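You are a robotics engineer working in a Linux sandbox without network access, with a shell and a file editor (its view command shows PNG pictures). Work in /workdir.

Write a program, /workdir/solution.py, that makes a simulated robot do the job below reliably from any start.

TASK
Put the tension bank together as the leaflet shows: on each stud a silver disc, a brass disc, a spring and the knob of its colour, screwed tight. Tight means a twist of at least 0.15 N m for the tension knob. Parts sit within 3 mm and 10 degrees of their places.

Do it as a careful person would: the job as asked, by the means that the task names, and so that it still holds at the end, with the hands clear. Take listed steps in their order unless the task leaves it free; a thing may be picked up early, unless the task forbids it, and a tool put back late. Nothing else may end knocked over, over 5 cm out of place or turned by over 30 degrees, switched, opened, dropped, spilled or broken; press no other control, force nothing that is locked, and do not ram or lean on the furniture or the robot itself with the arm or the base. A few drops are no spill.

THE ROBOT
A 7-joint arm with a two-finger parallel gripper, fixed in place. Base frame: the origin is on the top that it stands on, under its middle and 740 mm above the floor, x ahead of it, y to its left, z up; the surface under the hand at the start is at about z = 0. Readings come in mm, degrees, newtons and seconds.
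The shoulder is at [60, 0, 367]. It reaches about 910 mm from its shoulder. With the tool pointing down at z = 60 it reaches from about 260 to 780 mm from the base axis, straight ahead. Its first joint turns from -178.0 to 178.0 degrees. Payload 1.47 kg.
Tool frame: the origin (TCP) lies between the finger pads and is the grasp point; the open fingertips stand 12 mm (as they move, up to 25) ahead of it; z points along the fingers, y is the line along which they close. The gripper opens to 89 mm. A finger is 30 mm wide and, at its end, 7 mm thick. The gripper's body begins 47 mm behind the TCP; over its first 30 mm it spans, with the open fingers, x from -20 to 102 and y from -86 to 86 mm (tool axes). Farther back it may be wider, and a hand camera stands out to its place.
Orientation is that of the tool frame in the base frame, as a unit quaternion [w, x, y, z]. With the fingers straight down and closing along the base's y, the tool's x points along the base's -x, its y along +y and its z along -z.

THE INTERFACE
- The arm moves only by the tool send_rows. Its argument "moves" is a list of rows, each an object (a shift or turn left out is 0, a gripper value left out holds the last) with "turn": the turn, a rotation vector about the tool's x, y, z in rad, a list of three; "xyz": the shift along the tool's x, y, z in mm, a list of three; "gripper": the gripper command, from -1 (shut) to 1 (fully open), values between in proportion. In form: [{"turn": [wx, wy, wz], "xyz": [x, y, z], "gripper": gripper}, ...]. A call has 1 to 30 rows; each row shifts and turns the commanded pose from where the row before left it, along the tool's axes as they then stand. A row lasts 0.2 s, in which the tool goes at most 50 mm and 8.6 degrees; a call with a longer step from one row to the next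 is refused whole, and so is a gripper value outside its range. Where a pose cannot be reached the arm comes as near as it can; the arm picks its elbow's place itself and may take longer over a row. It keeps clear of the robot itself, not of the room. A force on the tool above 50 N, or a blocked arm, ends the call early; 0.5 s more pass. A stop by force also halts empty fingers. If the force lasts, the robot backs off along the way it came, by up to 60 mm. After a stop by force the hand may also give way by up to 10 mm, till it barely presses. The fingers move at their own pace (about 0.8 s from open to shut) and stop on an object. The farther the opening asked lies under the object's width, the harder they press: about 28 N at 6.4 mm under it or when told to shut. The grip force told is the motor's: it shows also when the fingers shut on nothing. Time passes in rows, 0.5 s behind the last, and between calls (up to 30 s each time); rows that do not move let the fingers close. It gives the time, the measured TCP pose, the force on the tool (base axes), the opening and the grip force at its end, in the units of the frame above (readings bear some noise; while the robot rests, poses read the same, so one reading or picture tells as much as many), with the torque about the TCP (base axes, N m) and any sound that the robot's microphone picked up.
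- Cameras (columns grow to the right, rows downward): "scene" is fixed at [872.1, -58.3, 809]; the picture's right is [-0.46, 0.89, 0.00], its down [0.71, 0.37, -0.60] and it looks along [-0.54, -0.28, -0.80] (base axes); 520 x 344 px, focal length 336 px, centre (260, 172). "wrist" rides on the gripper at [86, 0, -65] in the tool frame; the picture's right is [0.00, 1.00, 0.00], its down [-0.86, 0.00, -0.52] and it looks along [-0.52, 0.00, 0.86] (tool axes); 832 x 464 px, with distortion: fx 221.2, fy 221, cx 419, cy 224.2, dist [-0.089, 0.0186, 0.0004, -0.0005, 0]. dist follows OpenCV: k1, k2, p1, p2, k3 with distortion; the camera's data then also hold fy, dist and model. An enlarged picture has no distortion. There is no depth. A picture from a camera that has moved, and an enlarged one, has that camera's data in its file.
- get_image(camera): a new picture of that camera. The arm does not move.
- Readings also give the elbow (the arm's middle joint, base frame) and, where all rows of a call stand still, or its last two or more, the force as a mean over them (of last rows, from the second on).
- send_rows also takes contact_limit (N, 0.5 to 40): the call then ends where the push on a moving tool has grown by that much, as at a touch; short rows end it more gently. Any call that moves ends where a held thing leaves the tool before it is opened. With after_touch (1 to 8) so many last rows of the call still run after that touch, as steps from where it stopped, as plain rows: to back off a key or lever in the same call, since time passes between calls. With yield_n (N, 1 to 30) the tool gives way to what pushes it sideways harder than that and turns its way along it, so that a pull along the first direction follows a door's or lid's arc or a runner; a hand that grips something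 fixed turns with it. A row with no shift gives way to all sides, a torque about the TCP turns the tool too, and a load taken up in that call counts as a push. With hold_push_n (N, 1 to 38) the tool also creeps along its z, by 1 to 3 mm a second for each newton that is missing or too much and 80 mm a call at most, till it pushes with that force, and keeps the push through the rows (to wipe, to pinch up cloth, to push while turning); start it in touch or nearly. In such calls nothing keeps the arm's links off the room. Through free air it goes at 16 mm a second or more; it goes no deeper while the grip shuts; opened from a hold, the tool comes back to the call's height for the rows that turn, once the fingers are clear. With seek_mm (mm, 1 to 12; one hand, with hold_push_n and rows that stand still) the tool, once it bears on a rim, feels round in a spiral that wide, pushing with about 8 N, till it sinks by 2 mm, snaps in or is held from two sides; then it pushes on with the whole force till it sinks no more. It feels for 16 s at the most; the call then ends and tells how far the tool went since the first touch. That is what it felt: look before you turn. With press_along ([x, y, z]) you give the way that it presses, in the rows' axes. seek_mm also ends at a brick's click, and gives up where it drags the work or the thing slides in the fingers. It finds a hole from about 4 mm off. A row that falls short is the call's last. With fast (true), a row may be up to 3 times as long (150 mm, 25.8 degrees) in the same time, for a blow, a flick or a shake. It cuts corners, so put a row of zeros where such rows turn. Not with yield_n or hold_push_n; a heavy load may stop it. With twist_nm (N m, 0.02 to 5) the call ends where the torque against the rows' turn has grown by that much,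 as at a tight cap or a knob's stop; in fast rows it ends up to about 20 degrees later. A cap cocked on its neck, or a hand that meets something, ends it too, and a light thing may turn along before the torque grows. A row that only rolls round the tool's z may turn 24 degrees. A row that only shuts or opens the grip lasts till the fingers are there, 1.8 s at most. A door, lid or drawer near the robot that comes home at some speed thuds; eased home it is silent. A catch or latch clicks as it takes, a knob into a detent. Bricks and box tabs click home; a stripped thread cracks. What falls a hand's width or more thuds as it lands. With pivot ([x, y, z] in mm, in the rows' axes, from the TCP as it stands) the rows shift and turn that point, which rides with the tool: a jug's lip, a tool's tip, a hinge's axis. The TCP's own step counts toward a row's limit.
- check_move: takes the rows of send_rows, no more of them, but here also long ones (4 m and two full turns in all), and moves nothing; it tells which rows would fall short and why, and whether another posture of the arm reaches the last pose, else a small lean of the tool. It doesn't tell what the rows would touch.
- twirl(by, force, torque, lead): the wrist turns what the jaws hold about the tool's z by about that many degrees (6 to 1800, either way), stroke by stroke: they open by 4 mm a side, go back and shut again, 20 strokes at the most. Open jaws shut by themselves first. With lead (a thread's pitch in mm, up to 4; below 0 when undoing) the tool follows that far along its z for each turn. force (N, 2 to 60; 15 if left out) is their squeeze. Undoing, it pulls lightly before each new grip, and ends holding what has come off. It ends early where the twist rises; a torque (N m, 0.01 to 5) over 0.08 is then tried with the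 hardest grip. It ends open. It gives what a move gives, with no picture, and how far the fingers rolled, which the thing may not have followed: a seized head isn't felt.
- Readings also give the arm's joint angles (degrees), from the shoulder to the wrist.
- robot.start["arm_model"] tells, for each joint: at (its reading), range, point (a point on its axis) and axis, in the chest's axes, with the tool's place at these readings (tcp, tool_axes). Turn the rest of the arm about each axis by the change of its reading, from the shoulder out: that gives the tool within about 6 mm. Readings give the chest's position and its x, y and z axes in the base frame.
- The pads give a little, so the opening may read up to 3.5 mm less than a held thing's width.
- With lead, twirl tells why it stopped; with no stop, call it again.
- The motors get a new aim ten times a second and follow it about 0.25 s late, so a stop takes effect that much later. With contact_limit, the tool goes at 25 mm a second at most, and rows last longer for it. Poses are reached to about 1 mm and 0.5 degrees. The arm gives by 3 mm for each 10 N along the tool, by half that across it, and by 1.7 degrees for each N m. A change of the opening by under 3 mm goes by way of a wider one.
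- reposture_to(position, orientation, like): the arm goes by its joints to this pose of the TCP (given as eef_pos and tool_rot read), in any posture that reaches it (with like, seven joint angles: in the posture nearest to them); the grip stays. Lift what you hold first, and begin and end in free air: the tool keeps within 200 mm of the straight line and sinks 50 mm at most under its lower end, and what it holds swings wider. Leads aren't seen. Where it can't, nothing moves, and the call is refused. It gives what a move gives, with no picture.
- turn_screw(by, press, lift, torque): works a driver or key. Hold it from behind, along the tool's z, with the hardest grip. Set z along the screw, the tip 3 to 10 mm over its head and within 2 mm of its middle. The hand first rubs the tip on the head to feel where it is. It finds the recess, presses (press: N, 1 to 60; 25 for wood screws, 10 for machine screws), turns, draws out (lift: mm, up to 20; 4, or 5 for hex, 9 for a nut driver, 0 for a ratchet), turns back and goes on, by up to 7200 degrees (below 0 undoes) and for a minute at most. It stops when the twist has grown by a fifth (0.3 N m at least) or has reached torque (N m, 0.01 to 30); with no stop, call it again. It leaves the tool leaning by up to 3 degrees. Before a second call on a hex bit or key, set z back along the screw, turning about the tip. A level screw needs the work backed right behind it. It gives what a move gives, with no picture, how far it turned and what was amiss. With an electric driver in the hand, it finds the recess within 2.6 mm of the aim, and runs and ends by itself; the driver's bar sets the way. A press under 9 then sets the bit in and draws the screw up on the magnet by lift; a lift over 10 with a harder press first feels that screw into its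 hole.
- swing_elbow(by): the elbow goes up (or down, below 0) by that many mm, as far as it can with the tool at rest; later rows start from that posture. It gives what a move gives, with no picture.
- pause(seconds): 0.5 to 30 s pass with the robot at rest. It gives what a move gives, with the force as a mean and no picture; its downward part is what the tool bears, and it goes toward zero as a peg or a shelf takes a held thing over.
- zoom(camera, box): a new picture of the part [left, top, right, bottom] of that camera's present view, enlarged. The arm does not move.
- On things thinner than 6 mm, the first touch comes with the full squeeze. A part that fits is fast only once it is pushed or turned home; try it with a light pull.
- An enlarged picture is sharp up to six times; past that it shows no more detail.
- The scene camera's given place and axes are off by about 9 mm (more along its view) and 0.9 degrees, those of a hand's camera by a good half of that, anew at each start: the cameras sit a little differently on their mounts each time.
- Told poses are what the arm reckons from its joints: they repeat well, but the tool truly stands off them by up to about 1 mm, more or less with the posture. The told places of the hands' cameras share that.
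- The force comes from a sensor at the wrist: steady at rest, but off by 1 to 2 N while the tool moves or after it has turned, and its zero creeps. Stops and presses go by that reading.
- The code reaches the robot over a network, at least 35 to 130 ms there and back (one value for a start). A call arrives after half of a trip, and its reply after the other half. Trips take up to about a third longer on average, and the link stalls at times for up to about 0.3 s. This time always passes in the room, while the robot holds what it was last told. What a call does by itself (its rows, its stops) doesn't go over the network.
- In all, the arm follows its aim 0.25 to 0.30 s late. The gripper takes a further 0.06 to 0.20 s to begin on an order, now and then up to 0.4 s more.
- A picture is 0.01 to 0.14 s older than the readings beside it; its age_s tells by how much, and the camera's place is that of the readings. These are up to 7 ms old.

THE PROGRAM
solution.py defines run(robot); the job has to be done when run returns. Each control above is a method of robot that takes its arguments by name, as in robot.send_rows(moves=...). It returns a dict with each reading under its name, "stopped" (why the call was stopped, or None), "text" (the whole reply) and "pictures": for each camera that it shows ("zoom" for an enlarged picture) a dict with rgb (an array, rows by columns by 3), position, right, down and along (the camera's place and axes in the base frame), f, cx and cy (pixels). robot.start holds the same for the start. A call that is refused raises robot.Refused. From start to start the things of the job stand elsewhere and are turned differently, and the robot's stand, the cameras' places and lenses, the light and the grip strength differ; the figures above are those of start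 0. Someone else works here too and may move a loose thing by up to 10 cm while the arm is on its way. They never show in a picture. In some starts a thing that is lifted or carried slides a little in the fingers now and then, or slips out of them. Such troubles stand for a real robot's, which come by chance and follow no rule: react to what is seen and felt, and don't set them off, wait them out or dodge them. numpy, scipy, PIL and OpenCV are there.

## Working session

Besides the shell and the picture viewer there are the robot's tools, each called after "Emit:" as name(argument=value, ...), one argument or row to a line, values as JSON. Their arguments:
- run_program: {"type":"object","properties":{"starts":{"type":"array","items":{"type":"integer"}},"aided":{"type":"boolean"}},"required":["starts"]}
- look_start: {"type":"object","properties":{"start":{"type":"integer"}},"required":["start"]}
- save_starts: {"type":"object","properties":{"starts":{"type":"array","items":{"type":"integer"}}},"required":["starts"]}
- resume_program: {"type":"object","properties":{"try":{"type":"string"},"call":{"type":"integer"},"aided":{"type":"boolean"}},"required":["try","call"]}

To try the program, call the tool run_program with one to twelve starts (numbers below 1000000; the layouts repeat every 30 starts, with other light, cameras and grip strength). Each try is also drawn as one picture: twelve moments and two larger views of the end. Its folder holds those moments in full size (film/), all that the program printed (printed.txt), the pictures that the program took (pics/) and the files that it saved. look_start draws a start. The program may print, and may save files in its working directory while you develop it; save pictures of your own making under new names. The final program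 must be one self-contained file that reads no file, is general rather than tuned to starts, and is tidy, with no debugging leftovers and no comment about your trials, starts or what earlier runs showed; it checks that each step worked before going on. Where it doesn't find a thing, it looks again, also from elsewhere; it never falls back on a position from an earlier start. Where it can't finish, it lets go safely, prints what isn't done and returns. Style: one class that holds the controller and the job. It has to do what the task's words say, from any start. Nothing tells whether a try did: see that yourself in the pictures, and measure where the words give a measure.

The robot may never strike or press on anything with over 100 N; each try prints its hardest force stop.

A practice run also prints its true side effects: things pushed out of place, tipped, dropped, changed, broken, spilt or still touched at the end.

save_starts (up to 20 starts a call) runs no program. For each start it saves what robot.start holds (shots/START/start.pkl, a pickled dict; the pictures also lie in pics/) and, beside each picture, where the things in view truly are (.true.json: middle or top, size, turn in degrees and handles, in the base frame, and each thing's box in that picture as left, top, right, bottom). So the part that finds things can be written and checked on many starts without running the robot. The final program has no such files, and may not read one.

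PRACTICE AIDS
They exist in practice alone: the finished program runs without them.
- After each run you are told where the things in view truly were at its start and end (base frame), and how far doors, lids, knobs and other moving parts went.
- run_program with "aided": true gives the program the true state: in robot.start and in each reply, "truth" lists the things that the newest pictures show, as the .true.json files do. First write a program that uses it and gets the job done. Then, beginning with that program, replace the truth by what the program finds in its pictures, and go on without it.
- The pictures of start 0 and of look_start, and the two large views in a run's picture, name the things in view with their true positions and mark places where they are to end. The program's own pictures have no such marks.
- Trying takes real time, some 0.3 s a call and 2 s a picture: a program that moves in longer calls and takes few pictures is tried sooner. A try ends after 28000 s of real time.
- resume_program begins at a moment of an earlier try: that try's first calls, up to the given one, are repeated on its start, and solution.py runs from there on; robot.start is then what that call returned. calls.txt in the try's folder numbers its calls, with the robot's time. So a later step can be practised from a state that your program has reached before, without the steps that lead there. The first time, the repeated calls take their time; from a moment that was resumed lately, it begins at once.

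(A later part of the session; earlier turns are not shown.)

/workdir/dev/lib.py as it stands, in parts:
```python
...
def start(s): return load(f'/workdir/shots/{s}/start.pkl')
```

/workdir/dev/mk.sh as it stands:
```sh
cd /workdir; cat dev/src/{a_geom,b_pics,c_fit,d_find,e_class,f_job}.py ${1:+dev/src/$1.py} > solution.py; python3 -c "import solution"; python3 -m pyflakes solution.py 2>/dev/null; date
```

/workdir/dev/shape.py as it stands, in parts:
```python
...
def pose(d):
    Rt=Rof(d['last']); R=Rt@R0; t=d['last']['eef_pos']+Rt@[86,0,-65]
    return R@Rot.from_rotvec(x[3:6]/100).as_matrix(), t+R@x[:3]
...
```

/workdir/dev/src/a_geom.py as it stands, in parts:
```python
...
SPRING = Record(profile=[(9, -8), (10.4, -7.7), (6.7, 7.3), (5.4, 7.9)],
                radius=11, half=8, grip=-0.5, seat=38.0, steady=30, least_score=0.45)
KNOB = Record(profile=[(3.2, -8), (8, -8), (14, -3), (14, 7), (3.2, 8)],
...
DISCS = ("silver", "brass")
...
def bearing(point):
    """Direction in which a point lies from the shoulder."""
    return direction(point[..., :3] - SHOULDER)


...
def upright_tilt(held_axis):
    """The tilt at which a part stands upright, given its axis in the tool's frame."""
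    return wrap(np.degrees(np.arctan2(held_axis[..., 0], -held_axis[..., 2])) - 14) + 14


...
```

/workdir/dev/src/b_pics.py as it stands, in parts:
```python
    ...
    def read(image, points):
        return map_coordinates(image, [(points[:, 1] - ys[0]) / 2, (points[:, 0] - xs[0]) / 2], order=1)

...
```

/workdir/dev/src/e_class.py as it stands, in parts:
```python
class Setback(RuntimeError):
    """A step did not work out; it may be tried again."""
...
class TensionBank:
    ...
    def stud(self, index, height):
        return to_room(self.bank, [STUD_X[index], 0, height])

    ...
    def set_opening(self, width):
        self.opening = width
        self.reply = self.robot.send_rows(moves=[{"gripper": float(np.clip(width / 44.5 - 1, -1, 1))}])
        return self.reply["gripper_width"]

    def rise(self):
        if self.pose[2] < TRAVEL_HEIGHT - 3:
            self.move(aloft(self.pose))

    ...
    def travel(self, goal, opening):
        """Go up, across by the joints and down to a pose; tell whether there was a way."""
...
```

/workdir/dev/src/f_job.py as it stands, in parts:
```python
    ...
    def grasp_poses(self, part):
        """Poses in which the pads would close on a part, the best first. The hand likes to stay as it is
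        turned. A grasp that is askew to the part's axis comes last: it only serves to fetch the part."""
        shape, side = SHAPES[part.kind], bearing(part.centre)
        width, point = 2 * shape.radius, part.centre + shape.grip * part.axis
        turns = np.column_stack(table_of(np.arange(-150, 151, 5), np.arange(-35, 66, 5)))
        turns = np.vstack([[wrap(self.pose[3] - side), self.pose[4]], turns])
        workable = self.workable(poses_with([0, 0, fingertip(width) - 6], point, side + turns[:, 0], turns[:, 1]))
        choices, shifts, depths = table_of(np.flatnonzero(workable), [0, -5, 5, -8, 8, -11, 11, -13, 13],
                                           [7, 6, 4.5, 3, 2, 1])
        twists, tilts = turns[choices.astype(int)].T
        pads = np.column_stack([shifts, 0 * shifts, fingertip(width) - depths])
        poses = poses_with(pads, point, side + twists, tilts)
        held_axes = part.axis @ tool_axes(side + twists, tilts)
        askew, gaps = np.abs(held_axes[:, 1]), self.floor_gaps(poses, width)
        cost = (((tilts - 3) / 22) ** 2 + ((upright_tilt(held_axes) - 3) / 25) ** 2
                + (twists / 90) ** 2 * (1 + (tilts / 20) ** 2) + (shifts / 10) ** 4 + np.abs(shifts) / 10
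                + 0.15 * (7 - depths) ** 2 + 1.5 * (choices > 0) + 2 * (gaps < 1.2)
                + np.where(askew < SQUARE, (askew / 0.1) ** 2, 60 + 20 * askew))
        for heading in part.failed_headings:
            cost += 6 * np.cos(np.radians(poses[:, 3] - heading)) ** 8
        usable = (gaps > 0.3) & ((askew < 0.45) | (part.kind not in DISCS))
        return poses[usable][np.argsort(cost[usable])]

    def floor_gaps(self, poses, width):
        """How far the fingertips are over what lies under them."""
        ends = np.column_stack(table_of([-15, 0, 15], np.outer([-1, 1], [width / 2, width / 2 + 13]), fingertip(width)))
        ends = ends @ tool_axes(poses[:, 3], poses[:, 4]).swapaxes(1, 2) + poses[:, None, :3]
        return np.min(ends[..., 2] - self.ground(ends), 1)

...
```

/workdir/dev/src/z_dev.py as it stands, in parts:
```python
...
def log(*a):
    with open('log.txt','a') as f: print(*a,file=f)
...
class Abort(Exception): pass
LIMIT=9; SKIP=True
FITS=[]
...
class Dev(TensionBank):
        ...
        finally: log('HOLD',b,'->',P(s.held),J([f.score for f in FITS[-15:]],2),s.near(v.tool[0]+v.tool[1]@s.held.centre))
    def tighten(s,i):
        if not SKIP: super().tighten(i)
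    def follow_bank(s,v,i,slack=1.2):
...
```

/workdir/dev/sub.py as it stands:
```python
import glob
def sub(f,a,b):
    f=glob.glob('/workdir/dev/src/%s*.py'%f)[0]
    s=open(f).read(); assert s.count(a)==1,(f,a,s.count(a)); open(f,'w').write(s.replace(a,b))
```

```bash
cd /workdir; export OMP_NUM_THREADS=1 OPENBLAS_NUM_THREADS=1; for s in 2 14 5 9 18 23 25; do echo == $s; grep -E '^(A |GRASP|SETDOWN|HOLD|HOLE|SITS|SETB)' runs/016_start$s/log.txt | awk '/^A /{keep=($0 !~ /tilt [0-3]$/)} keep' | sed 's/\[0\.[0-9][0-9] 0\.[0-9][0-9] 0[^]]*\]//' | cut -c1-190; done; grep -h -B3 -A12 'held thing left' runs/016_start2/log.txt | cut -c1-200 | head -24
```

```text
== 2
A spring [222.3 -42.6 8.4] ax[-0.50 -0.85 -0.18] s0.72 TRUE cone spring d[0.7 0.6 -0.4] tilt 101
GRASP spring [222.3 -42.6 8.4] ax[-0.50 -0.85 -0.18] s0.72 [223.2 -40.9 30.4 59.4 -25.0] 40 True TRUE cone spring d[0.7 0.6 -0.4] tilt 101
GRASP spring [222.8 -42.7 9.1] ax[-0.51 -0.84 -0.18] s0.72 [222.1 -44.0 31.0 59.4 -25.0] 40 False TRUE cone spring d[0.2 0.7 -1.1] tilt 101
SETDOWN spring [10.3 -0.0 19.1] ax[-0.82 -0.00 0.58] s0.00
A spring [526.1 -220.8 16.4] ax[-0.89 0.40 -0.21] s0.51 TRUE cone spring d[0.9 -0.2 -0.4] tilt 101
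GRASP spring [526.1 -220.8 16.4] ax[-0.89 0.40 -0.21] s0.51 [519.7 -217.9 37.1 -24.0 50.0] 40 True TRUE cone spring d[0.9 -0.2 -0.4] tilt 101
GRASP spring [526.5 -220.5 18.4] ax[-0.90 0.40 -0.19] s0.51 [518.3 -216.9 36.8 -24.0 50.0] 40 False TRUE cone spring d[0.5 -0.5 -2.4] tilt 101
SETDOWN spring [-9.2 -0.0 19.0] ax[-0.77 0.00 -0.63] s0.00
== 14
A spring [435.8 -255.0 10.4] ax[-0.78 -0.62 0.09] s0.67 TRUE cone spring d[-0.8 -0.0 -2.4] tilt 101
GRASP spring [435.8 -255.0 10.4] ax[-0.78 -0.62 0.09] s0.67 [434.8 -255.8 29.9 38.7 20.0] 40 True TRUE cone spring d[-0.8 -0.0 -2.4] tilt 101
GRASP spring [435.4 -255.3 8.2] ax[-0.81 -0.56 -0.19] s0.67 [436.2 -254.7 30.2 38.7 20.0] 40 False TRUE cone spring d[-0.4 0.3 -0.2] tilt 101
SETDOWN spring [-8.7 0.0 20.2] ax[-0.99 -0.00 -0.15] s0.00
A spring [476.2 -226.6 18.4] ax[-0.67 0.74 0.04] s0.49 TRUE cone spring d[-0.2 -0.4 -2.4] tilt 101
GRASP spring [476.2 -226.6 18.4] ax[-0.67 0.74 0.04] s0.49 [472.5 -222.5 38.1 -47.7 40.0] 40 True TRUE cone spring d[-0.2 -0.4 -2.4] tilt 101
GRASP spring [475.9 -226.9 13.6] ax[-0.66 0.72 -0.20] s0.49 [472.0 -222.6 38.3 -47.7 40.0] 40 False TRUE cone spring d[0.1 -0.1 2.4] tilt 101
SETDOWN spring [-12.4 -0.0 23.0] ax[-0.88 0.00 -0.48] s0.00
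== 5
A spring [408.6 135.7 11.7] ax[0.01 -0.47 0.88] s0.54 TRUE cone spring d[0.4 0.3 0.3] tilt 31
GRASP spring [408.6 135.7 11.7] ax[0.01 -0.47 0.88] s0.54 [408.8 124.7 28.5 91.1 10.0] 40 True TRUE cone spring d[0.4 0.3 0.3] tilt 31
GRASP spring [409.0 135.7 13.2] ax[0.02 -0.49 0.87] s0.54 [409.2 124.8 30.0 91.1 10.0] 40 False TRUE cone spring d[0.0 0.3 -1.2] tilt 31
HOLD spring [7.1 -0.0 18.5] ax[-0.32 0.00 -0.95] s0.00 -> spring [5.2 -0.3 20.8] ax[-0.36 -0.01 -0.93] s0.00  TRUE cone spring d[2.3 1.6 0.8] tilt 2
HOLE spring 1 [0.00 0.00]
SITS spring -0.3 views 1 [0.49 0.49]
== 9
A spring [75.5 474.1 11.7] ax[-0.02 0.47 0.88] s0.50 TRUE cone spring d[0.5 0.9 0.3] tilt 29
GRASP spring [75.5 474.1 11.7] ax[-0.02 0.47 0.88] s0.50 [75.3 476.9 30.7 92.8 15.0] 40 True TRUE cone spring d[0.5 0.9 0.3] tilt 29
GRASP spring [75.8 474.1 12.8] ax[-0.01 0.46 0.89] s0.50 [75.6 477.0 31.8 92.8 15.0] 40 False TRUE cone spring d[0.2 0.9 -0.8] tilt 29
HOLD spring [-8.0 -0.0 17.5] ax[0.68 0.00 -0.74] s0.00 -> spring [-10.2 0.2 20.1] ax[0.70 0.06 -0.71] s0.00  TRUE cone spring d[0.6 0.3 2.8] tilt 5
HOLD spring [-10.2 0.2 20.1] ax[0.70 0.06 -0.71] s0.00 -> spring [-10.4 0.1 20.4] ax[0.71 0.06 -0.70] s0.00  TRUE cone spring d[0.6 0.2 3.8] tilt 3
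HOLE spring 1 [0.00 0.00]
SITS spring -0.9 views 1 [0.58 0.34]
== 18
A spring [418.0 227.9 11.7] ax[-0.29 0.31 0.91] s0.59 TRUE cone spring d[0.0 -0.9 0.3] tilt 25
GRASP spring [418.0 227.9 11.7] ax[-0.29 0.31 0.91] s0.59 [411.5 234.6 28.4 -46.2 5.0] 40 True TRUE cone spring d[0.0 -0.9 0.3] tilt 25
GRASP spring [418.0 227.9 12.3] ax[-0.30 0.31 0.90] s0.59 [411.6 234.6 29.0 -46.2 5.0] 40 False TRUE cone spring d[-0.0 -0.9 -0.3] tilt 25
HOLD spring [7.7 0.0 18.5] ax[-0.35 -0.00 -0.94] s0.00 -> spring [5.8 -0.4 19.8] ax[-0.35 0.01 -0.94] s0.00  TRUE cone spring d[1.7 -0.0 -0.9] tilt 0
HOLE spring 1 [0.00 0.00]
SITS spring -0.1 views 1 [0.47 0.47]
== 23
A spring [249.5 -59.9 11.7] ax[-0.30 -0.32 0.90] s0.58 TRUE cone spring d[-0.5 0.9 0.3] tilt 27
GRASP spring [249.5 -59.9 11.7] ax[-0.30 -0.32 0.90] s0.58 [249.5 -59.8 29.9 46.8 -15.0] 40 True TRUE cone spring d[-0.5 0.9 0.3] tilt 27
GRASP spring [248.8 -59.8 10.7] ax[-0.27 -0.31 0.91] s0.58 [248.9 -59.6 29.9 46.8 -15.0] 40 False TRUE cone spring d[0.2 0.8 1.3] tilt 27
SETDOWN spring [5.1 -0.0 18.9] ax[-0.63 0.00 -0.77] s0.00
== 25
A red [592.5 135.4 10.8] ax[-0.06 -0.55 0.83] s0.66 TRUE tension knob d[0.5 -0.4 0.2] tilt 33
GRASP red [592.5 135.4 10.8] ax[-0.06 -0.55 0.83] s0.66 [591.8 129.5 30.6 83.5 15.0] 46 True TRUE tension knob d[0.5 -0.4 0.2] tilt 33
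GRASP red [592.6 135.4 12.5] ax[-0.05 -0.55 0.83] s0.66 [591.9 129.8 31.4 83.5 15.0] 46 False TRUE tension knob d[0.4 -0.4 -1.5] tilt 33
HOLD red [0.7 -0.0 20.0] ax[-0.32 0.00 -0.95] s0.00 -> red [0.8 -0.2 19.9] ax[-0.30 0.02 -0.95] s0.00  TRUE tension knob d[-0.5 -1.3 -1.2] tilt 1
HOLE red 1 [0.00 0.00]
SITS red 6.4 views 1 [0.64 0.67]
  #450 send_rows t624 r3.1 [580.0 -325.2 35.4] q [-31 50 -1 95 1 29 0] w28.2 F [0.1 0.1 0.0] 
  #451 send_rows t625 r2.6 [580.0 -325.4 43.4] q [-31 49 -1 96 1 30 0] w28.2 F [0.0 0.2 -0.1] 
  #452 send_rows t626 r1.9 [580.2 -325.4 120.4] q [-32 40 -0 98 1 38 -1] w28.2 F [0.0 0.0 -0.1] 
  #453 reposture_to t628 r2.8 [547.1 -75.2 132.6] q [-9 20 -0 128 -0 27 0] w0.0 F [0.1 0.2 0.3] stopped: the held thing left the tool
SETBACK <run_path>.Setback: a move ended early (the held thing left the tool; the commanded pose is now the measured one)
  #454 send_rows t631 r1.3 [547.1 -75.2 132.6] q [-9 20 -0 128 -0 27 0] w49.9 F [0.1 0.1 0.2] 
  #455 reposture_to t632 r1.0 [487.9 -62.2 193.1] q [-8 0 -0 145 0 25 1] w49.9 F [0.2 0.1 -0.1] 
 pic 90 scan [488 -62 193 -9 10]
MOUNT blue 3
  #457 reposture_to t636 r2.7 [537.3 -152.3 120.1] q [-17 23 -0 126 0 25 -0] w49.9 F [0.3 0.0 0.4] 
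 pic 91 examine [537 -152 120 -18 5]
A blue [587.2 -171.7 16.0] ax[0.00 0.00 1.00] s0.68 TRUE tension knob d[1.8 -0.3 0.0] tilt 0
  #459 send_rows t639 r2.4 [537.4 -152.1 120.0] q [-17 23 -0 126 0 25 0] w46.1 F [0.0 0.1 0.0] 
  #460 reposture_to t640 r1.2 [586.0 -171.0 120.0] q [-18 30 -0 114 0 30 -1] w46.1 F [0.0 -0.1 0.3] 
  #462 send_rows t642 r1.3 [585.3 -171.6 73.4] q [-18 37 -0 113 1 25 -1] w46.1 F [0.0 0.1 0.3] 
GRASP blue [587.2 -171.7 16.0] ax[0.00 0.00 1.00] s0.68 [585.7 -171.3 35.7 -17.7 5.0] 46 True TRUE tension knob d[1.8 -0.3 0.0] tilt 0
 pic 92 pick [586 -171 74 -18 5]
```

```bash
cd /workdir; export OMP_NUM_THREADS=1 OPENBLAS_NUM_THREADS=1; cat > /tmp/e.py <<'E'
exec(open('/workdir/dev/sub.py').read())
sub('f_job','''        askew, gaps = np.abs(held_axes[:, 1]), self.floor_gaps(poses, width)
        cost = (((tilts - 3) / 22) ** 2 + ((upright_tilt(held_axes) - 3) / 25) ** 2
''','''        askew, gaps, uprights = np.abs(held_axes[:, 1]), self.floor_gaps(poses, width), upright_tilt(held_axes)
        cost = (((tilts - 3) / 22) ** 2 + np.minimum(((uprights - 3) / 25) ** 2, 4)
                + np.maximum(np.abs(uprights - 12) - 48, 0) / 1.5
''')
sub('f_job','60 + 20 * askew','90 + 20 * askew')
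sub('a_geom','steady=30','steady=20')
sub('z_dev','''    def tighten(s,i):
''','''    fake=0; seen=None
    def pick(s,k):
        if s.seen is None: s.seen=set(); s.rng=np.random.default_rng(int(s.robot.start['pictures']['scene']['rgb'].sum()))
        key=(k,sum(map(len,s.stacks))); s.drop=False
        if CHAOS and key not in s.seen:
            s.seen.add(key); u=s.rng.random()
            if u<0.13: s.fake=1 if k in DISCS else 2; log('CHAOS flip',k)
            elif u<0.45: s.drop=True; log('CHAOS drop',k)
        super().pick(k)
    def grasp_poses(s,p): return super().grasp_poses(Record(**{**vars(p),'axis':-p.axis}) if s.fake else p)
    def close_on(s,p,pose):
        if s.fake: p.axis=-p.axis; s.fake-=1
        super().close_on(p,pose)
    def thread_on(s,i):
        if s.drop:
            s.drop=False; s.rise(); u=s.rng.uniform(.3,1); g=s.pose.copy(); g[:2]+=u*(s.stud(i,0)-g[:3])[:2]; g[3]=bearing(g)
            if s.travel(g,s.held.width):
                s.set_opening(60); s.set_opening(0); s.bad-=1; raise Setback('chaos')
        return super().thread_on(i)
    def tighten(s,i):
''')
sub('z_dev','SKIP=True','SKIP=True; CHAOS=True')
sub('z_dev','LIMIT=9','LIMIT=14')
E
python3 /tmp/e.py; python3 /tmp/a.py | grep -v '^   tw' ; python3 /tmp/a.py | grep -A2 -- '-1\.\]  *[0-9.]*s'; bash dev/mk.sh z_dev
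```

```text
016_start19/v076 blue [687.37 537.06   8.  ] [ 0. -0.  1.] 1.7s
   rest 3703 [536.18 182.99  38.61  21.02  50.  ] lean 0 drop 2.4 1.3s
016_start29/v072 red [706.29 487.34  14.  ] [-0.07  1.    0.07] 0.4s
   rest 1564 [550.88 189.67  46.28  20.91  10.82] lean 86 drop 0.5 0.9s
016_start10/v031 silver [603.3   45.31  10.5 ] [-0.  0.  1.] 0.6s
   rest 1515 [535.45 227.78  35.75  25.6   -0.  ] lean 0 drop 2.7 0.8s
016_start22/v044 brass [ 633.49 -130.43   18.4 ] [ 0. -0.  1.] 0.6s
   rest 1480 [ 523.56 -219.09   35.75  -25.3     0.  ] lean 0 drop 6.8 0.9s
016_start10/v031 silver [400.   40.   10.5] [-0. -0. -1.] 1.2s
   rest 1457 [570.49 235.7   46.59  24.78  75.  ] lean 70 drop 27.6 0.8s
016_start10/v031 red [453.41  84.5   16.  ] [-0. -0. -1.] 1.5s
   rest 1319 [531.66 236.55  35.26  26.64  65.  ] lean 85 drop 10.1 0.8s
016_start10/v031 spring [502.96 323.5    8.  ] [0. 0. 1.] 0.6s
   rest 1445 [530.94 225.62  36.16  25.6   -0.  ] lean 0 drop 1.7 0.8s
016_start10/v031 silver [400.   40.   10.5] [-0. -0. -1.] 1.3s
   tw 120 [397.31  43.61  37.1  126.71 -35.  ] 50 [11.57 -0.   24.37] [0.57 0.   0.82] [0.39]
   tw 125 [399.66  40.39  38.4  131.71 -30.  ] 50 [13.5  -0.   24.42] [0.5  0.   0.87] [1.63]
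--
016_start10/v031 red [453.41  84.5   16.  ] [-0. -0. -1.] 1.6s
   tw -55 [457.05  81.13  38.59 -42.88 -30.  ] 38 [ 7.   -0.   22.04] [0.5  0.   0.87] [1.63]
   tw -30 [455.67  83.77  38.02 -17.88 -25.  ] 38 [ 7.15  0.   20.96] [0.42 0.   0.91] [1.23]
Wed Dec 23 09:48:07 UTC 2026
```

Emit:
run_program(
  starts=[19,29,3,4,6,7,8,11,13,15],
  aided=true,
)

```text
start 19: the program ran to its end; ended at 786 s after 525 calls; force stops 0; side effects: none; picture: runs/017_start19/film.png
truly, at the start (base frame, mm): lower tension disc middle [200.0, 420.0, 19.0], turned 0.0 degrees; upper tension disc middle [590.0, 420.0, 19.0], turned 0.0 degrees; cone spring middle [510.0, 225.0, 16.0], turned -43.0 degrees; upper tension disc middle [655.0, 420.0, 19.0], turned 0.0 degrees; cone spring middle [290.0, 156.0, 16.0], turned -124.0 degrees; lower tension disc middle [200.0, 355.0, 19.0], turned 0.0 degrees; upper tension disc middle [590.0, 355.0, 19.0], turned 0.0 degrees; lower tension disc middle [135.0, 355.0, 19.0], turned 0.0 degrees; upper tension disc middle [655.0, 355.0, 19.0], turned 0.0 degrees; cone spring middle [260.0, 233.0, 16.0], turned -81.0 degrees; tension knob middle [369.0, 258.0, 16.0], turned -19.0 degrees; tension knob middle [355.0, 180.0, 16.0], turned -137.0 degrees; tension knob middle [692.0, 127.0, 8.0], turned 2.0 degrees; tension knob middle [689.0, 536.0, 8.0], turned 0.0 degrees; tension bank middle [395.0, 335.0, 38.0], turned 0.0 degrees; tension bank board middle [395.0, 305.0, 10.0], turned 0.0 degrees
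truly, at the end (base frame, mm): lower tension disc middle [298.0, 334.0, 31.0], turned -122.0 degrees; upper tension disc middle [298.0, 334.0, 36.0], turned 6.0 degrees; cone spring middle [543.0, 182.0, 16.0], turned -81.0 degrees; lower tension disc middle [342.0, 345.0, 31.0], turned 149.0 degrees; upper tension disc middle [363.0, 335.0, 39.0], turned 10.0 degrees; cone spring middle [336.0, 269.0, 16.0], turned -4.0 degrees; lower tension disc middle [428.0, 335.0, 31.0], turned -29.0 degrees; upper tension disc middle [470.0, 345.0, 31.0], turned -140.0 degrees; cone spring middle [601.0, 189.0, 16.0], turned -70.0 degrees; lower tension disc middle [363.0, 335.0, 34.0], turned -24.0 degrees; upper tension disc middle [428.0, 335.0, 36.0], turned 11.0 degrees; cone spring middle [298.0, 335.0, 46.0], turned -101.0 degrees; tension knob middle [369.0, 258.0, 16.0], turned -19.0 degrees; tension knob middle [355.0, 180.0, 16.0], turned -137.0 degrees; tension knob middle [692.0, 127.0, 8.0], turned 2.0 degrees; tension knob middle [689.0, 536.0, 8.0], turned 0.0 degrees
Setback: chaos
Setback: a silver disc has moved
Setback: a silver disc is not where it was
Setback: found no loose silver disc
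Setback: chaos
Setback: chaos
Setback: found no way to take a spring
Setback: a spring is not where it was
Setback: found no way to take a spring
Setback: a spring is not where it was
Setback: a spring is not where it was
Setback: found no way to take a spring
Setback: found no way to take a spring
Setback: found no way to take a spring
Setback: found no way to take a spring
Setback: found no way to take a spring
Setback: found no way to take a spring
Setback: found no way to take a spring
Setback: found no way to take a spring
ABORTED

start 29: the program ran to its end; ended at 270 s after 191 calls; force stops 0; side effects: tension lower0 is still touched; tension board is still touched; picture: runs/017_start29/film.png
truly, at the start (base frame, mm): lower tension disc middle [200.0, 420.0, 19.0], turned 0.0 degrees; upper tension disc middle [590.0, 420.0, 19.0], turned 0.0 degrees; cone spring middle [62.0, 300.0, 16.0], turned -30.0 degrees; lower tension disc middle [135.0, 420.0, 19.0], turned 0.0 degrees; upper tension disc middle [655.0, 420.0, 19.0], turned 0.0 degrees; cone spring middle [266.0, 263.0, 16.0], turned -148.0 degrees; lower tension disc middle [200.0, 355.0, 19.0], turned 0.0 degrees; upper tension disc middle [590.0, 355.0, 19.0], turned 0.0 degrees; cone spring middle [167.0, 309.0, 16.0], turned -31.0 degrees; lower tension disc middle [135.0, 355.0, 19.0], turned 0.0 degrees; upper tension disc middle [655.0, 355.0, 19.0], turned 0.0 degrees; cone spring middle [255.0, 170.0, 16.0], turned -176.0 degrees; tension knob middle [351.0, 176.0, 16.0], turned -165.0 degrees; tension knob middle [567.0, 170.0, 16.0], turned 105.0 degrees; tension knob middle [707.0, 487.0, 14.0], turned -176.0 degrees; tension knob middle [751.0, 233.0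, 16.0], turned 19.0 degrees
truly, at the end (base frame, mm): lower tension disc middle [605.0, 246.0, 58.0], turned -116.0 degrees; upper tension disc middle [591.0, 420.0, 19.0], turned 0.0 degrees; cone spring middle [63.0, 300.0, 16.0], turned -30.0 degrees; lower tension disc middle [136.0, 420.0, 19.0], turned 0.0 degrees; upper tension disc middle [656.0, 420.0, 19.0], turned 0.0 degrees; lower tension disc middle [201.0, 355.0, 19.0], turned 0.0 degrees; upper tension disc middle [591.0, 355.0, 19.0], turned 0.0 degrees; cone spring middle [168.0, 309.0, 16.0], turned -31.0 degrees; lower tension disc middle [136.0, 355.0, 19.0], turned 0.0 degrees; upper tension disc middle [656.0, 355.0, 19.0], turned 0.0 degrees; tension knob middle [568.0, 170.0, 16.0], turned 105.0 degrees; tension knob middle [707.0, 487.0, 14.0], turned -176.0 degrees; tension knob middle [752.0, 233.0, 16.0], turned 19.0 degrees; tension bank board middle [396.0, 305.0, 10.0], turned 0.0 degrees; tension bank middle [396.0, 335.0, 38.0], turned 0.0 degrees; tension bank leaflet middle [391.0, 591.0, 133.0], turned -1.0 degrees
 row 6: the arm was blocked (hand on something outside); the commanded pose is now the measured one)
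Setback: a move ended early (stopped in row 7: the arm was blocked (hand on something outside); the commanded pose is now the measured one)
Setback: a move ended early (stopped in row 7: the arm was blocked (hand on something outside); the commanded pose is now the measured one)
Setback: a move ended early (stopped in row 7: the arm was blocked (hand on something outside); the commanded pose is now the measured one)
Setback: a move ended early (stopped in row 8: the arm was blocked (hand on something outside); the commanded pose is now the measured one)
Setback: a move ended early (stopped in row 8: the arm was blocked (hand on something outside); the commanded pose is now the measured one)
Setback: a move ended early (stopped in row 8: the arm was blocked (hand on something outside); the commanded pose is now the measured one)
Setback: a move ended early (stopped in row 10: the arm was blocked (hand on something outside); the commanded pose is now the measured one)
Setback: a move ended early (stopped in row 10: the arm was blocked (hand on something outside); the commanded pose is now the measured one)
Setback: a move ended early (stopped in row 10: the arm was blocked (hand on something outside); the commanded pose is now the measured one)
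Setback: a move ended early (stopped in row 10: the arm was blocked (hand on something outside); the commanded pose is now the measured one)
Setback: a move ended early (stopped in row 11: the arm was blocked (hand on something outside); the commanded pose is now the measured one)
Setback: a move ended early (stopped in row 10: the arm was blocked (hand on something outside); the commanded pose is now the measured one)
Setback: a move ended early (stopped in row 10: the arm was blocked (hand on something outside); the commanded pose is now the measured one)
Setback: a move ended early (stopped in row 10: the arm was blocked (hand on something outside); the commanded pose is now the measured one)
Setback: a move ended early (stopped in row 10: the arm was blocked (hand on something outside); the commanded pose is now the measured one)
Setback: a move ended early (stopped in row 10: the arm was blocked (hand on something outside); the commanded pose is now the measured one)
Setback: a move ended early (stopped in row 10: the arm was blocked (hand on something outside); the commanded pose is now the measured one)
ABORTED

start 3: the program ran to its end; ended at 1168 s after 828 calls; force stops 0; side effects: none; picture: runs/017_start3/film.png
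truly, at the start (base frame, mm): lower tension disc middle [300.0, 420.0, 19.0], turned 0.0 degrees; upper tension disc middle [690.0, 420.0, 19.0], turned 0.0 degrees; cone spring middle [174.0, 403.0, 16.0], turned -43.0 degrees; lower tension disc middle [235.0, 420.0, 19.0], turned 0.0 degrees; upper tension disc middle [755.0, 420.0, 19.0], turned 0.0 degrees; cone spring middle [251.0, 209.0, 16.0], turned -109.0 degrees; lower tension disc middle [300.0, 355.0, 19.0], turned 0.0 degrees; upper tension disc middle [690.0, 355.0, 19.0], turned 0.0 degrees; cone spring middle [432.0, 166.0, 16.0], turned -36.0 degrees; lower tension disc middle [235.0, 355.0, 19.0], turned 0.0 degrees; upper tension disc middle [755.0, 355.0, 19.0], turned 0.0 degrees; cone spring middle [485.0, 427.0, 16.0], turned 67.0 degrees; tension knob middle [491.0, 227.0, 16.0], turned -158.0 degrees; tension knob middle [801.0, 173.0, 16.0], turned -56.0 degrees; tension knob middle [584.0, 148.0, 16.0], turned 27.0 degrees; tension knob middle [582.0, 422.0, 16.0], turned -171.0 degrees
truly, at the end (base frame, mm): lower tension disc middle [593.0, 335.0, 31.0], turned -134.0 degrees; upper tension disc middle [463.0, 335.0, 36.0], turned 79.0 degrees; upper tension disc middle [398.0, 335.0, 36.0], turned 6.0 degrees; cone spring middle [528.0, 335.0, 46.0], turned -130.0 degrees; lower tension disc middle [528.0, 335.0, 31.0], turned 89.0 degrees; upper tension disc middle [592.0, 335.0, 36.0], turned -74.0 degrees; lower tension disc middle [462.0, 334.0, 31.0], turned -41.0 degrees; upper tension disc middle [527.0, 335.0, 36.0], turned -120.0 degrees; cone spring middle [594.0, 336.0, 46.0], turned -35.0 degrees; tension knob middle [398.0, 335.0, 68.0], turned -126.0 degrees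; tension knob middle [463.0, 335.0, 68.0], turned -35.0 degrees; tension knob middle [528.0, 335.0, 68.0], turned -40.0 degrees; tension knob middle [593.0, 335.0, 68.0], turned 107.0 degrees; tension bank middle [495.0, 335.0, 38.0], turned 0.0 degrees; tension bank board middle [495.0, 305.0, 10.0], turned 0.0 degrees; tension bank leaflet middle [483.0, 588.0, 133.0], turned 1.0 degrees
Setback: chaos
Setback: chaos
Setback: chaos
Setback: chaos
Setback: what looked like a brass disc is a yellow knob
Setback: chaos
Setback: a spring has moved
Setback: a spring is not where it was
Setback: chaos
Setback: chaos
Setback: chaos
The tension bank is assembled and tight.

start 4: the program ran to its end; ended at 399 s after 317 calls; force stops 0; side effects: tension upper3 is still touched; tension spring3 is still touched; picture: runs/017_start4/film.png
truly, at the start (base frame, mm): lower tension disc middle [550.0, -420.0, 19.0], turned 180.0 degrees; upper tension disc middle [160.0, -420.0, 19.0], turned 180.0 degrees; cone spring middle [572.0, -155.0, 16.0], turned 117.0 degrees; lower tension disc middle [615.0, -420.0, 19.0], turned 180.0 degrees; upper tension disc middle [95.0, -420.0, 19.0], turned 180.0 degrees; cone spring middle [442.0, -404.0, 16.0], turned -12.0 degrees; lower tension disc middle [550.0, -355.0, 19.0], turned 180.0 degrees; upper tension disc middle [160.0, -355.0, 19.0], turned 180.0 degrees; cone spring middle [426.0, -192.0, 16.0], turned 122.0 degrees; lower tension disc middle [615.0, -355.0, 19.0], turned 180.0 degrees; upper tension disc middle [95.0, -355.0, 19.0], turned 180.0 degrees; cone spring middle [337.0, -163.0, 16.0], turned -153.0 degrees; tension knob middle [24.0, -393.0, 16.0], turned 36.0 degrees;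 tension knob middle [22.0, -245.0, 16.0], turned -35.0 degrees; tension knob middle [278.0, -194.0, 16.0], turned -13.0 degrees; tension knob middle [30.0, -300.0, 16.0], turned 135.0 degrees
truly, at the end (base frame, mm): lower tension disc middle [258.0, -335.0, 31.0], turned 150.0 degrees; upper tension disc middle [160.0, -420.0, 19.0], turned 180.0 degrees; cone spring middle [572.0, -155.0, 16.0], turned 117.0 degrees; lower tension disc middle [453.0, -336.0, 31.0], turned -135.0 degrees; upper tension disc middle [95.0, -420.0, 19.0], turned 180.0 degrees; cone spring middle [442.0, -404.0, 16.0], turned -12.0 degrees; lower tension disc middle [387.0, -335.0, 31.0], turned 128.0 degrees; upper tension disc middle [160.0, -355.0, 19.0], turned 180.0 degrees; lower tension disc middle [323.0, -335.0, 31.0], turned 117.0 degrees; upper tension disc middle [595.0, -244.0, 72.0], turned -97.0 degrees; tension knob middle [24.0, -393.0, 16.0], turned 36.0 degrees; tension knob middle [22.0, -245.0, 16.0], turned -35.0 degrees; tension knob middle [30.0, -300.0, 16.0], turned 135.0 degrees; tension bank board middle [355.0, -305.0, 10.0], turned 180.0 degrees; tension bank middle [355.0, -335.0, 38.0], turned 180.0 degrees; tension bank leaflet middle [333.0, -588.0, 133.0], turned 180.0 degrees
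ething outside); the commanded pose is now the measured one)
Setback: a move ended early (stopped in row 4: the arm was blocked (forearm on something outside); the commanded pose is now the measured one)
Setback: a move ended early (stopped in row 5: the arm was blocked (forearm on something outside); the commanded pose is now the measured one)
Setback: a move ended early (stopped in row 4: the arm was blocked (forearm on something outside); the commanded pose is now the measured one)
Setback: a move ended early (stopped in row 4: the arm was blocked (forearm on something outside); the commanded pose is now the measured one)
Setback: a move ended early (stopped in row 4: the arm was blocked (forearm on something outside); the commanded pose is now the measured one)
Setback: a move ended early (stopped in row 5: the arm was blocked (forearm on something outside); the commanded pose is now the measured one)
Setback: a move ended early (stopped in row 4: the arm was blocked (forearm on something outside); the commanded pose is now the measured one)
Setback: a move ended early (stopped in row 5: the arm was blocked (forearm on something outside); the commanded pose is now the measured one)
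Setback: a move ended early (stopped in row 4: the arm was blocked (forearm on something outside); the commanded pose is now the measured one)
Setback: a move ended early (stopped in row 5: the arm was blocked (forearm on something outside); the commanded pose is now the measured one)
Setback: a move ended early (stopped in row 4: the arm was blocked (forearm on something outside); the commanded pose is now the measured one)
Setback: a move ended early (stopped in row 5: the arm was blocked (forearm on something outside); the commanded pose is now the measured one)
Setback: a move ended early (stopped in row 4: the arm was blocked (forearm on something outside); the commanded pose is now the measured one)
Setback: a move ended early (stopped in row 4: the arm was blocked (forearm on something outside); the commanded pose is now the measured one)
Setback: a move ended early (stopped in row 4: the arm was blocked (forearm on something outside); the commanded pose is now the measured one)
Setback: a move ended early (stopped in row 4: the arm was blocked (forearm on something outside); the commanded pose is now the measured one)
Setback: a move ended early (stopped in row 5: the arm was blocked (forearm on something outside); the commanded pose is now the measured one)
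ABORTED

start 6: the program ran to its end; ended at 528 s after 387 calls; force stops 0; side effects: tension upper2 is still touched; tension board is still touched; picture: runs/017_start6/film.png
truly, at the start (base frame, mm): lower tension disc middle [403.0, 191.0, 19.0], turned -45.0 degrees; upper tension disc middle [679.0, -85.0, 19.0], turned -45.0 degrees; cone spring middle [439.0, -74.0, 16.0], turned 176.0 degrees; lower tension disc middle [357.0, 237.0, 19.0], turned -45.0 degrees; upper tension disc middle [725.0, -131.0, 19.0], turned -45.0 degrees; cone spring middle [454.0, -126.0, 16.0], turned 81.0 degrees; lower tension disc middle [357.0, 145.0, 19.0], turned -45.0 degrees; upper tension disc middle [633.0, -131.0, 19.0], turned -45.0 degrees; cone spring middle [320.0, 301.0, 16.0], turned 136.0 degrees; lower tension disc middle [311.0, 191.0, 19.0], turned -45.0 degrees; upper tension disc middle [679.0, -177.0, 19.0], turned -45.0 degrees; cone spring middle [193.0, 182.0, 16.0], turned -43.0 degrees; tension knob middle [689.0, -292.0, 16.0], turned 57.0 degrees; tension knob middle [598.0, -338.0, 16.0], turned -125.0 degrees; tension knob middle [585.0, 52.0, 16.0], turned 84.0 degrees; tension knob middle [555.0, -209.0, 16.0], turned -11.0 degrees
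truly, at the end (base frame, mm): lower tension disc middle [551.0, -76.0, 31.0], turned -51.0 degrees; upper tension disc middle [458.0, 15.0, 36.0], turned -43.0 degrees; cone spring middle [440.0, -74.0, 16.0], turned 176.0 degrees; upper tension disc middle [413.0, 62.0, 36.0], turned -25.0 degrees; upper tension disc middle [606.0, -261.0, 57.0], turned 115.0 degrees; lower tension disc middle [504.0, -30.0, 31.0], turned -24.0 degrees; upper tension disc middle [679.0, -177.0, 19.0], turned -45.0 degrees; cone spring middle [193.0, 181.0, 16.0], turned -43.0 degrees; tension knob middle [690.0, -292.0, 16.0], turned 57.0 degrees; tension knob middle [599.0, -338.0, 16.0], turned -125.0 degrees; tension knob middle [586.0, 52.0, 16.0], turned 84.0 degrees; tension bank board middle [460.0, -28.0, 10.0], turned -45.0 degrees; tension bank middle [481.0, -7.0, 38.0], turned -45.0 degrees; tension bank leaflet middle [657.0, 169.0, 133.0], turned -45.0 degrees
: the arm was blocked (hand on something outside); the commanded pose is now the measured one)
Setback: a move ended early (stopped in row 11: the arm was blocked (hand on something outside); the commanded pose is now the measured one)
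Setback: a move ended early (stopped in row 10: the arm was blocked (hand on something outside); the commanded pose is now the measured one)
Setback: a move ended early (stopped in row 10: the arm was blocked (hand on something outside); the commanded pose is now the measured one)
Setback: a move ended early (stopped in row 10: the arm was blocked (hand on something outside); the commanded pose is now the measured one)
Setback: a move ended early (stopped in row 10: the arm was blocked (hand on something outside); the commanded pose is now the measured one)
Setback: a move ended early (stopped in row 10: the arm was blocked (hand on something outside); the commanded pose is now the measured one)
Setback: a move ended early (stopped in row 10: the arm was blocked (hand on something outside); the commanded pose is now the measured one)
Setback: a move ended early (stopped in row 10: the arm was blocked (hand on something outside); the commanded pose is now the measured one)
Setback: a move ended early (stopped in row 10: the arm was blocked (hand on something outside); the commanded pose is now the measured one)
Setback: a move ended early (stopped in row 10: the arm was blocked (hand on something outside); the commanded pose is now the measured one)
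Setback: a move ended early (stopped in row 10: the arm was blocked (hand on something outside); the commanded pose is now the measured one)
Setback: a move ended early (stopped in row 10: the arm was blocked (hand on something outside); the commanded pose is now the measured one)
Setback: a move ended early (stopped in row 10: the arm was blocked (hand on something outside); the commanded pose is now the measured one)
Setback: a move ended early (stopped in row 10: the arm was blocked (hand on something outside); the commanded pose is now the measured one)
Setback: a move ended early (stopped in row 10: the arm was blocked (hand on something outside); the commanded pose is now the measured one)
Setback: a move ended early (stopped in row 10: the arm was blocked (hand on something outside); the commanded pose is now the measured one)
Setback: a move ended early (stopped in row 10: the arm was blocked (hand on something outside); the commanded pose is now the measured one)
ABORTED

start 7: the program ran to its end; ended at 583 s after 409 calls; force stops 0; side effects: tension upper2 is still touched; picture: runs/017_start7/film.png
truly, at the start (base frame, mm): lower tension disc middle [550.0, -420.0, 19.0], turned 180.0 degrees; upper tension disc middle [160.0, -420.0, 19.0], turned 180.0 degrees; cone spring middle [336.0, -433.0, 16.0], turned -2.0 degrees; lower tension disc middle [615.0, -420.0, 19.0], turned 180.0 degrees; upper tension disc middle [95.0, -420.0, 19.0], turned 180.0 degrees; cone spring middle [496.0, -420.0, 16.0], turned -119.0 degrees; lower tension disc middle [550.0, -355.0, 19.0], turned 180.0 degrees; upper tension disc middle [160.0, -355.0, 19.0], turned 180.0 degrees; cone spring middle [683.0, -364.0, 16.0], turned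 -67.0 degrees; lower tension disc middle [615.0, -355.0, 19.0], turned 180.0 degrees; upper tension disc middle [95.0, -355.0, 19.0], turned 180.0 degrees; cone spring middle [417.0, -151.0, 16.0], turned -34.0 degrees; tension knob middle [42.0, -484.0, 8.0], turned -157.0 degrees; tension knob middle [291.0, -423.0, 16.0], turned -46.0 degrees; tension knob middle [382.0, -248.0, 16.0], turned -160.0 degrees; tension knob middle [134.0, -187.0, 16.0], turned -123.0 degrees
truly, at the end (base frame, mm): lower tension disc middle [388.0, -335.0, 31.0], turned 136.0 degrees; cone spring middle [336.0, -433.0, 16.0], turned -2.0 degrees; lower tension disc middle [453.0, -336.0, 31.0], turned 123.0 degrees; upper tension disc middle [229.0, -387.0, 20.0], turned -171.0 degrees; cone spring middle [496.0, -420.0, 16.0], turned -119.0 degrees; lower tension disc middle [471.0, -349.0, 33.0], turned 148.0 degrees; upper tension disc middle [595.0, -217.0, 56.0], turned -101.0 degrees; cone spring middle [683.0, -364.0, 16.0], turned -67.0 degrees; lower tension disc middle [323.0, -335.0, 31.0], turned 109.0 degrees; upper tension disc middle [453.0, -336.0, 43.0], turned 176.0 degrees; tension knob middle [42.0, -484.0, 8.0], turned -157.0 degrees; tension knob middle [291.0, -423.0, 16.0], turned -46.0 degrees; tension knob middle [382.0, -248.0, 16.0], turned -160.0 degrees; tension knob middle [134.0, -187.0, 16.0], turned -123.0 degrees; tension bank board middle [355.0, -305.0, 10.0], turned 180.0 degrees; tension bank middle [355.0, -335.0, 38.0], turned 180.0 degrees
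the commanded pose is now the measured one)
Setback: a move ended early (stopped in row 11: the arm was blocked (forearm on something outside); the commanded pose is now the measured one)
Setback: a move ended early (stopped in row 11: the arm was blocked (forearm on something outside); the commanded pose is now the measured one)
Setback: a move ended early (stopped in row 11: the arm was blocked (forearm on something outside); the commanded pose is now the measured one)
Setback: a move ended early (stopped in row 10: the arm was blocked (forearm on something outside); the commanded pose is now the measured one)
Setback: a move ended early (stopped in row 11: the arm was blocked (forearm on something outside); the commanded pose is now the measured one)
Setback: a move ended early (stopped in row 11: the arm was blocked (forearm on something outside); the commanded pose is now the measured one)
Setback: a move ended early (stopped in row 10: the arm was blocked (forearm on something outside); the commanded pose is now the measured one)
Setback: a move ended early (stopped in row 11: the arm was blocked (forearm on something outside); the commanded pose is now the measured one)
Setback: a move ended early (stopped in row 11: the arm was blocked (forearm on something outside); the commanded pose is now the measured one)
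Setback: a move ended early (stopped in row 11: the arm was blocked (forearm on something outside); the commanded pose is now the measured one)
Setback: a move ended early (stopped in row 10: the arm was blocked (forearm on something outside); the commanded pose is now the measured one)
Setback: a move ended early (stopped in row 10: the arm was blocked (forearm on something outside); the commanded pose is now the measured one)
Setback: a move ended early (stopped in row 11: the arm was blocked (forearm on something outside); the commanded pose is now the measured one)
Setback: a move ended early (stopped in row 11: the arm was blocked (forearm on something outside); the commanded pose is now the measured one)
Setback: a move ended early (stopped in row 10: the arm was blocked (forearm on something outside); the commanded pose is now the measured one)
Setback: a move ended early (stopped in row 11: the arm was blocked (forearm on something outside); the commanded pose is now the measured one)
Setback: a move ended early (stopped in row 11: the arm was blocked (forearm on something outside); the commanded pose is now the measured one)
ABORTED

start 8: the program ran to its end; ended at 493 s after 354 calls; force stops 0; side effects: tension upper2 is still touched; tension board is still touched; picture: runs/017_start8/film.png
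truly, at the start (base frame, mm): lower tension disc middle [250.0, 420.0, 19.0], turned 0.0 degrees; upper tension disc middle [640.0, 420.0, 19.0], turned 0.0 degrees; cone spring middle [433.0, 178.0, 16.0], turned 76.0 degrees; upper tension disc middle [705.0, 420.0, 19.0], turned 0.0 degrees; lower tension disc middle [250.0, 355.0, 19.0], turned 0.0 degrees; upper tension disc middle [640.0, 355.0, 19.0], turned 0.0 degrees; cone spring middle [304.0, 240.0, 16.0], turned 69.0 degrees; upper tension disc middle [705.0, 355.0, 19.0], turned 0.0 degrees; cone spring middle [486.0, 226.0, 16.0], turned 42.0 degrees; tension knob middle [667.0, 286.0, 16.0], turned 159.0 degrees; tension knob middle [755.0, 210.0, 16.0], turned 15.0 degrees; tension knob middle [546.0, 204.0, 16.0], turned 28.0 degrees; tension knob middle [499.0, 422.0, 16.0], turned 80.0 degrees; tension bank middle [445.0, 335.0, 38.0], turned 0.0 degrees; tension bank board middle [445.0, 305.0, 10.0], turned 0.0 degrees; tension bank leaflet middle [427.0, 590.0, 133.0], turned 1.0 degrees
truly, at the end (base frame, mm): upper tension disc middle [559.0, 390.0, 19.0], turned -7.0 degrees; lower tension disc middle [543.0, 335.0, 31.0], turned -28.0 degrees; upper tension disc middle [654.0, 185.0, 57.0], turned -61.0 degrees; tension knob middle [668.0, 286.0, 16.0], turned 159.0 degrees; tension knob middle [756.0, 210.0, 16.0], turned 15.0 degrees; tension bank board middle [446.0, 305.0, 10.0], turned 0.0 degrees; tension bank middle [446.0, 335.0, 38.0], turned 0.0 degrees
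: the arm was blocked (hand on something outside); the commanded pose is now the measured one)
Setback: a move ended early (stopped in row 11: the arm was blocked (hand on something outside); the commanded pose is now the measured one)
Setback: a move ended early (stopped in row 11: the arm was blocked (hand on something outside); the commanded pose is now the measured one)
Setback: a move ended early (stopped in row 11: the arm was blocked (hand on something outside); the commanded pose is now the measured one)
Setback: a move ended early (stopped in row 11: the arm was blocked (hand on something outside); the commanded pose is now the measured one)
Setback: a move ended early (stopped in row 11: the arm was blocked (hand on something outside); the commanded pose is now the measured one)
Setback: a move ended early (stopped in row 11: the arm was blocked (hand on something outside); the commanded pose is now the measured one)
Setback: a move ended early (stopped in row 11: the arm was blocked (hand on something outside); the commanded pose is now the measured one)
Setback: a move ended early (stopped in row 11: the arm was blocked (hand on something outside); the commanded pose is now the measured one)
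Setback: a move ended early (stopped in row 11: the arm was blocked (hand on something outside); the commanded pose is now the measured one)
Setback: a move ended early (stopped in row 11: the arm was blocked (hand on something outside); the commanded pose is now the measured one)
Setback: a move ended early (stopped in row 11: the arm was blocked (hand on something outside); the commanded pose is now the measured one)
Setback: a move ended early (stopped in row 11: the arm was blocked (hand on something outside); the commanded pose is now the measured one)
Setback: a move ended early (stopped in row 11: the arm was blocked (hand on something outside); the commanded pose is now the measured one)
Setback: a move ended early (stopped in row 11: the arm was blocked (hand on something outside); the commanded pose is now the measured one)
Setback: a move ended early (stopped in row 11: the arm was blocked (hand on something outside); the commanded pose is now the measured one)
Setback: a move ended early (stopped in row 11: the arm was blocked (hand on something outside); the commanded pose is now the measured one)
Setback: a move ended early (stopped in row 11: the arm was blocked (hand on something outside); the commanded pose is now the measured one)
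ABORTED

start 11: the program ran to its end; ended at 755 s after 529 calls; force stops 0; side effects: none; picture: runs/017_start11/film.png
truly, at the start (base frame, mm): lower tension disc middle [250.0, 420.0, 19.0], turned 0.0 degrees; upper tension disc middle [640.0, 420.0, 19.0], turned 0.0 degrees; cone spring middle [399.0, 127.0, 8.0], turned -60.0 degrees; lower tension disc middle [185.0, 420.0, 19.0], turned 0.0 degrees; upper tension disc middle [705.0, 420.0, 19.0], turned 0.0 degrees; cone spring middle [376.0, 415.0, 16.0], turned -23.0 degrees; lower tension disc middle [250.0, 355.0, 19.0], turned 0.0 degrees; upper tension disc middle [640.0, 355.0, 19.0], turned 0.0 degrees; cone spring middle [138.0, 478.0, 8.0], turned -5.0 degrees; lower tension disc middle [185.0, 355.0, 19.0], turned 0.0 degrees; upper tension disc middle [705.0, 355.0, 19.0], turned 0.0 degrees; cone spring middle [212.0, 275.0, 16.0], turned 47.0 degrees; tension knob middle [491.0, 438.0, 16.0], turned 69.0 degrees; tension knob middle [482.0, 232.0, 16.0], turned 120.0 degrees; tension knob middle [733.0, 285.0, 16.0], turned -66.0 degrees; tension knob middle [568.0, 444.0, 16.0], turned 55.0 degrees
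truly, at the end (base frame, mm): lower tension disc middle [413.0, 335.0, 31.0], turned -25.0 degrees; upper tension disc middle [478.0, 335.0, 36.0], turned -32.0 degrees; cone spring middle [413.0, 335.0, 46.0], turned -70.0 degrees; lower tension disc middle [347.0, 335.0, 31.0], turned -27.0 degrees; upper tension disc middle [412.0, 335.0, 36.0], turned 10.0 degrees; cone spring middle [642.0, 236.0, 16.0], turned -65.0 degrees; lower tension disc middle [477.0, 335.0, 31.0], turned 25.0 degrees; upper tension disc middle [478.0, 335.0, 41.0], turned 7.0 degrees; cone spring middle [348.0, 336.0, 46.0], turned -41.0 degrees; lower tension disc middle [542.0, 335.0, 31.0], turned 3.0 degrees; upper tension disc middle [348.0, 335.0, 36.0], turned 21.0 degrees; cone spring middle [478.0, 335.0, 51.0], turned -28.0 degrees; tension knob middle [348.0, 335.0, 68.0], turned 71.0 degrees; tension knob middle [413.0, 335.0, 68.0], turned 135.0 degrees; tension knob middle [478.0, 335.0, 68.0], turned -50.0 degrees; tension knob middle [568.0, 444.0, 16.0], turned 55.0 degrees
Setback: what looked like a silver disc is a brass disc
Setback: chaos
Setback: chaos
Setback: chaos
Setback: what looked like a brass disc is a yellow knob
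Setback: found no loose brass disc
Not done: no brass disc on the blue stud; no spring on the blue stud; no blue knob on the blue stud

start 13: the program ran to its end; ended at 370 s after 267 calls; force stops 0; side effects: tension lower3 is still touched; tension board is still touched; picture: runs/017_start13/film.png
truly, at the start (base frame, mm): lower tension disc middle [250.0, 420.0, 19.0], turned 0.0 degrees; upper tension disc middle [640.0, 420.0, 19.0], turned 0.0 degrees; cone spring middle [195.0, 290.0, 16.0], turned 156.0 degrees; lower tension disc middle [185.0, 420.0, 19.0], turned 0.0 degrees; upper tension disc middle [705.0, 420.0, 19.0], turned 0.0 degrees; cone spring middle [270.0, 179.0, 16.0], turned -142.0 degrees; lower tension disc middle [250.0, 355.0, 19.0], turned 0.0 degrees; upper tension disc middle [640.0, 355.0, 19.0], turned 0.0 degrees; cone spring middle [524.0, 186.0, 16.0], turned 115.0 degrees; lower tension disc middle [185.0, 355.0, 19.0], turned 0.0 degrees; upper tension disc middle [705.0, 355.0, 19.0], turned 0.0 degrees; cone spring middle [123.0, 455.0, 16.0], turned 14.0 degrees; tension knob middle [574.0, 419.0, 16.0], turned -93.0 degrees; tension knob middle [355.0, 251.0, 16.0], turned 142.0 degrees; tension knob middle [414.0, 175.0, 16.0], turned -47.0 degrees; tension knob middle [529.0, 455.0, 16.0], turned -1.0 degrees
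truly, at the end (base frame, mm): lower tension disc middle [348.0, 335.0, 31.0], turned -123.0 degrees; upper tension disc middle [641.0, 420.0, 19.0], turned 0.0 degrees; cone spring middle [196.0, 290.0, 16.0], turned 156.0 degrees; lower tension disc middle [186.0, 420.0, 19.0], turned 0.0 degrees; upper tension disc middle [706.0, 420.0, 19.0], turned 0.0 degrees; lower tension disc middle [251.0, 355.0, 19.0], turned 0.0 degrees; upper tension disc middle [641.0, 355.0, 19.0], turned 0.0 degrees; lower tension disc middle [654.0, 185.0, 53.0], turned -94.0 degrees; upper tension disc middle [706.0, 355.0, 19.0], turned 0.0 degrees; cone spring middle [124.0, 455.0, 16.0], turned 14.0 degrees; tension knob middle [575.0, 419.0, 16.0], turned -93.0 degrees; tension knob middle [356.0, 251.0, 16.0], turned 142.0 degrees; tension knob middle [530.0, 455.0, 16.0], turned -1.0 degrees; tension bank board middle [446.0, 305.0, 10.0], turned 0.0 degrees; tension bank middle [446.0, 335.0, 38.0], turned 0.0 degrees; tension bank leaflet middle [502.0, 587.0, 133.0], turned 0.0 degrees
: the arm was blocked (hand on something outside); the commanded pose is now the measured one)
Setback: a move ended early (stopped in row 11: the arm was blocked (hand on something outside); the commanded pose is now the measured one)
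Setback: a move ended early (stopped in row 11: the arm was blocked (hand on something outside); the commanded pose is now the measured one)
Setback: a move ended early (stopped in row 11: the arm was blocked (hand on something outside); the commanded pose is now the measured one)
Setback: a move ended early (stopped in row 11: the arm was blocked (hand on something outside); the commanded pose is now the measured one)
Setback: a move ended early (stopped in row 12: the arm was blocked (hand on something outside); the commanded pose is now the measured one)
Setback: a move ended early (stopped in row 12: the arm was blocked (hand on something outside); the commanded pose is now the measured one)
Setback: a move ended early (stopped in row 12: the arm was blocked (hand on something outside); the commanded pose is now the measured one)
Setback: a move ended early (stopped in row 11: the arm was blocked (hand on something outside); the commanded pose is now the measured one)
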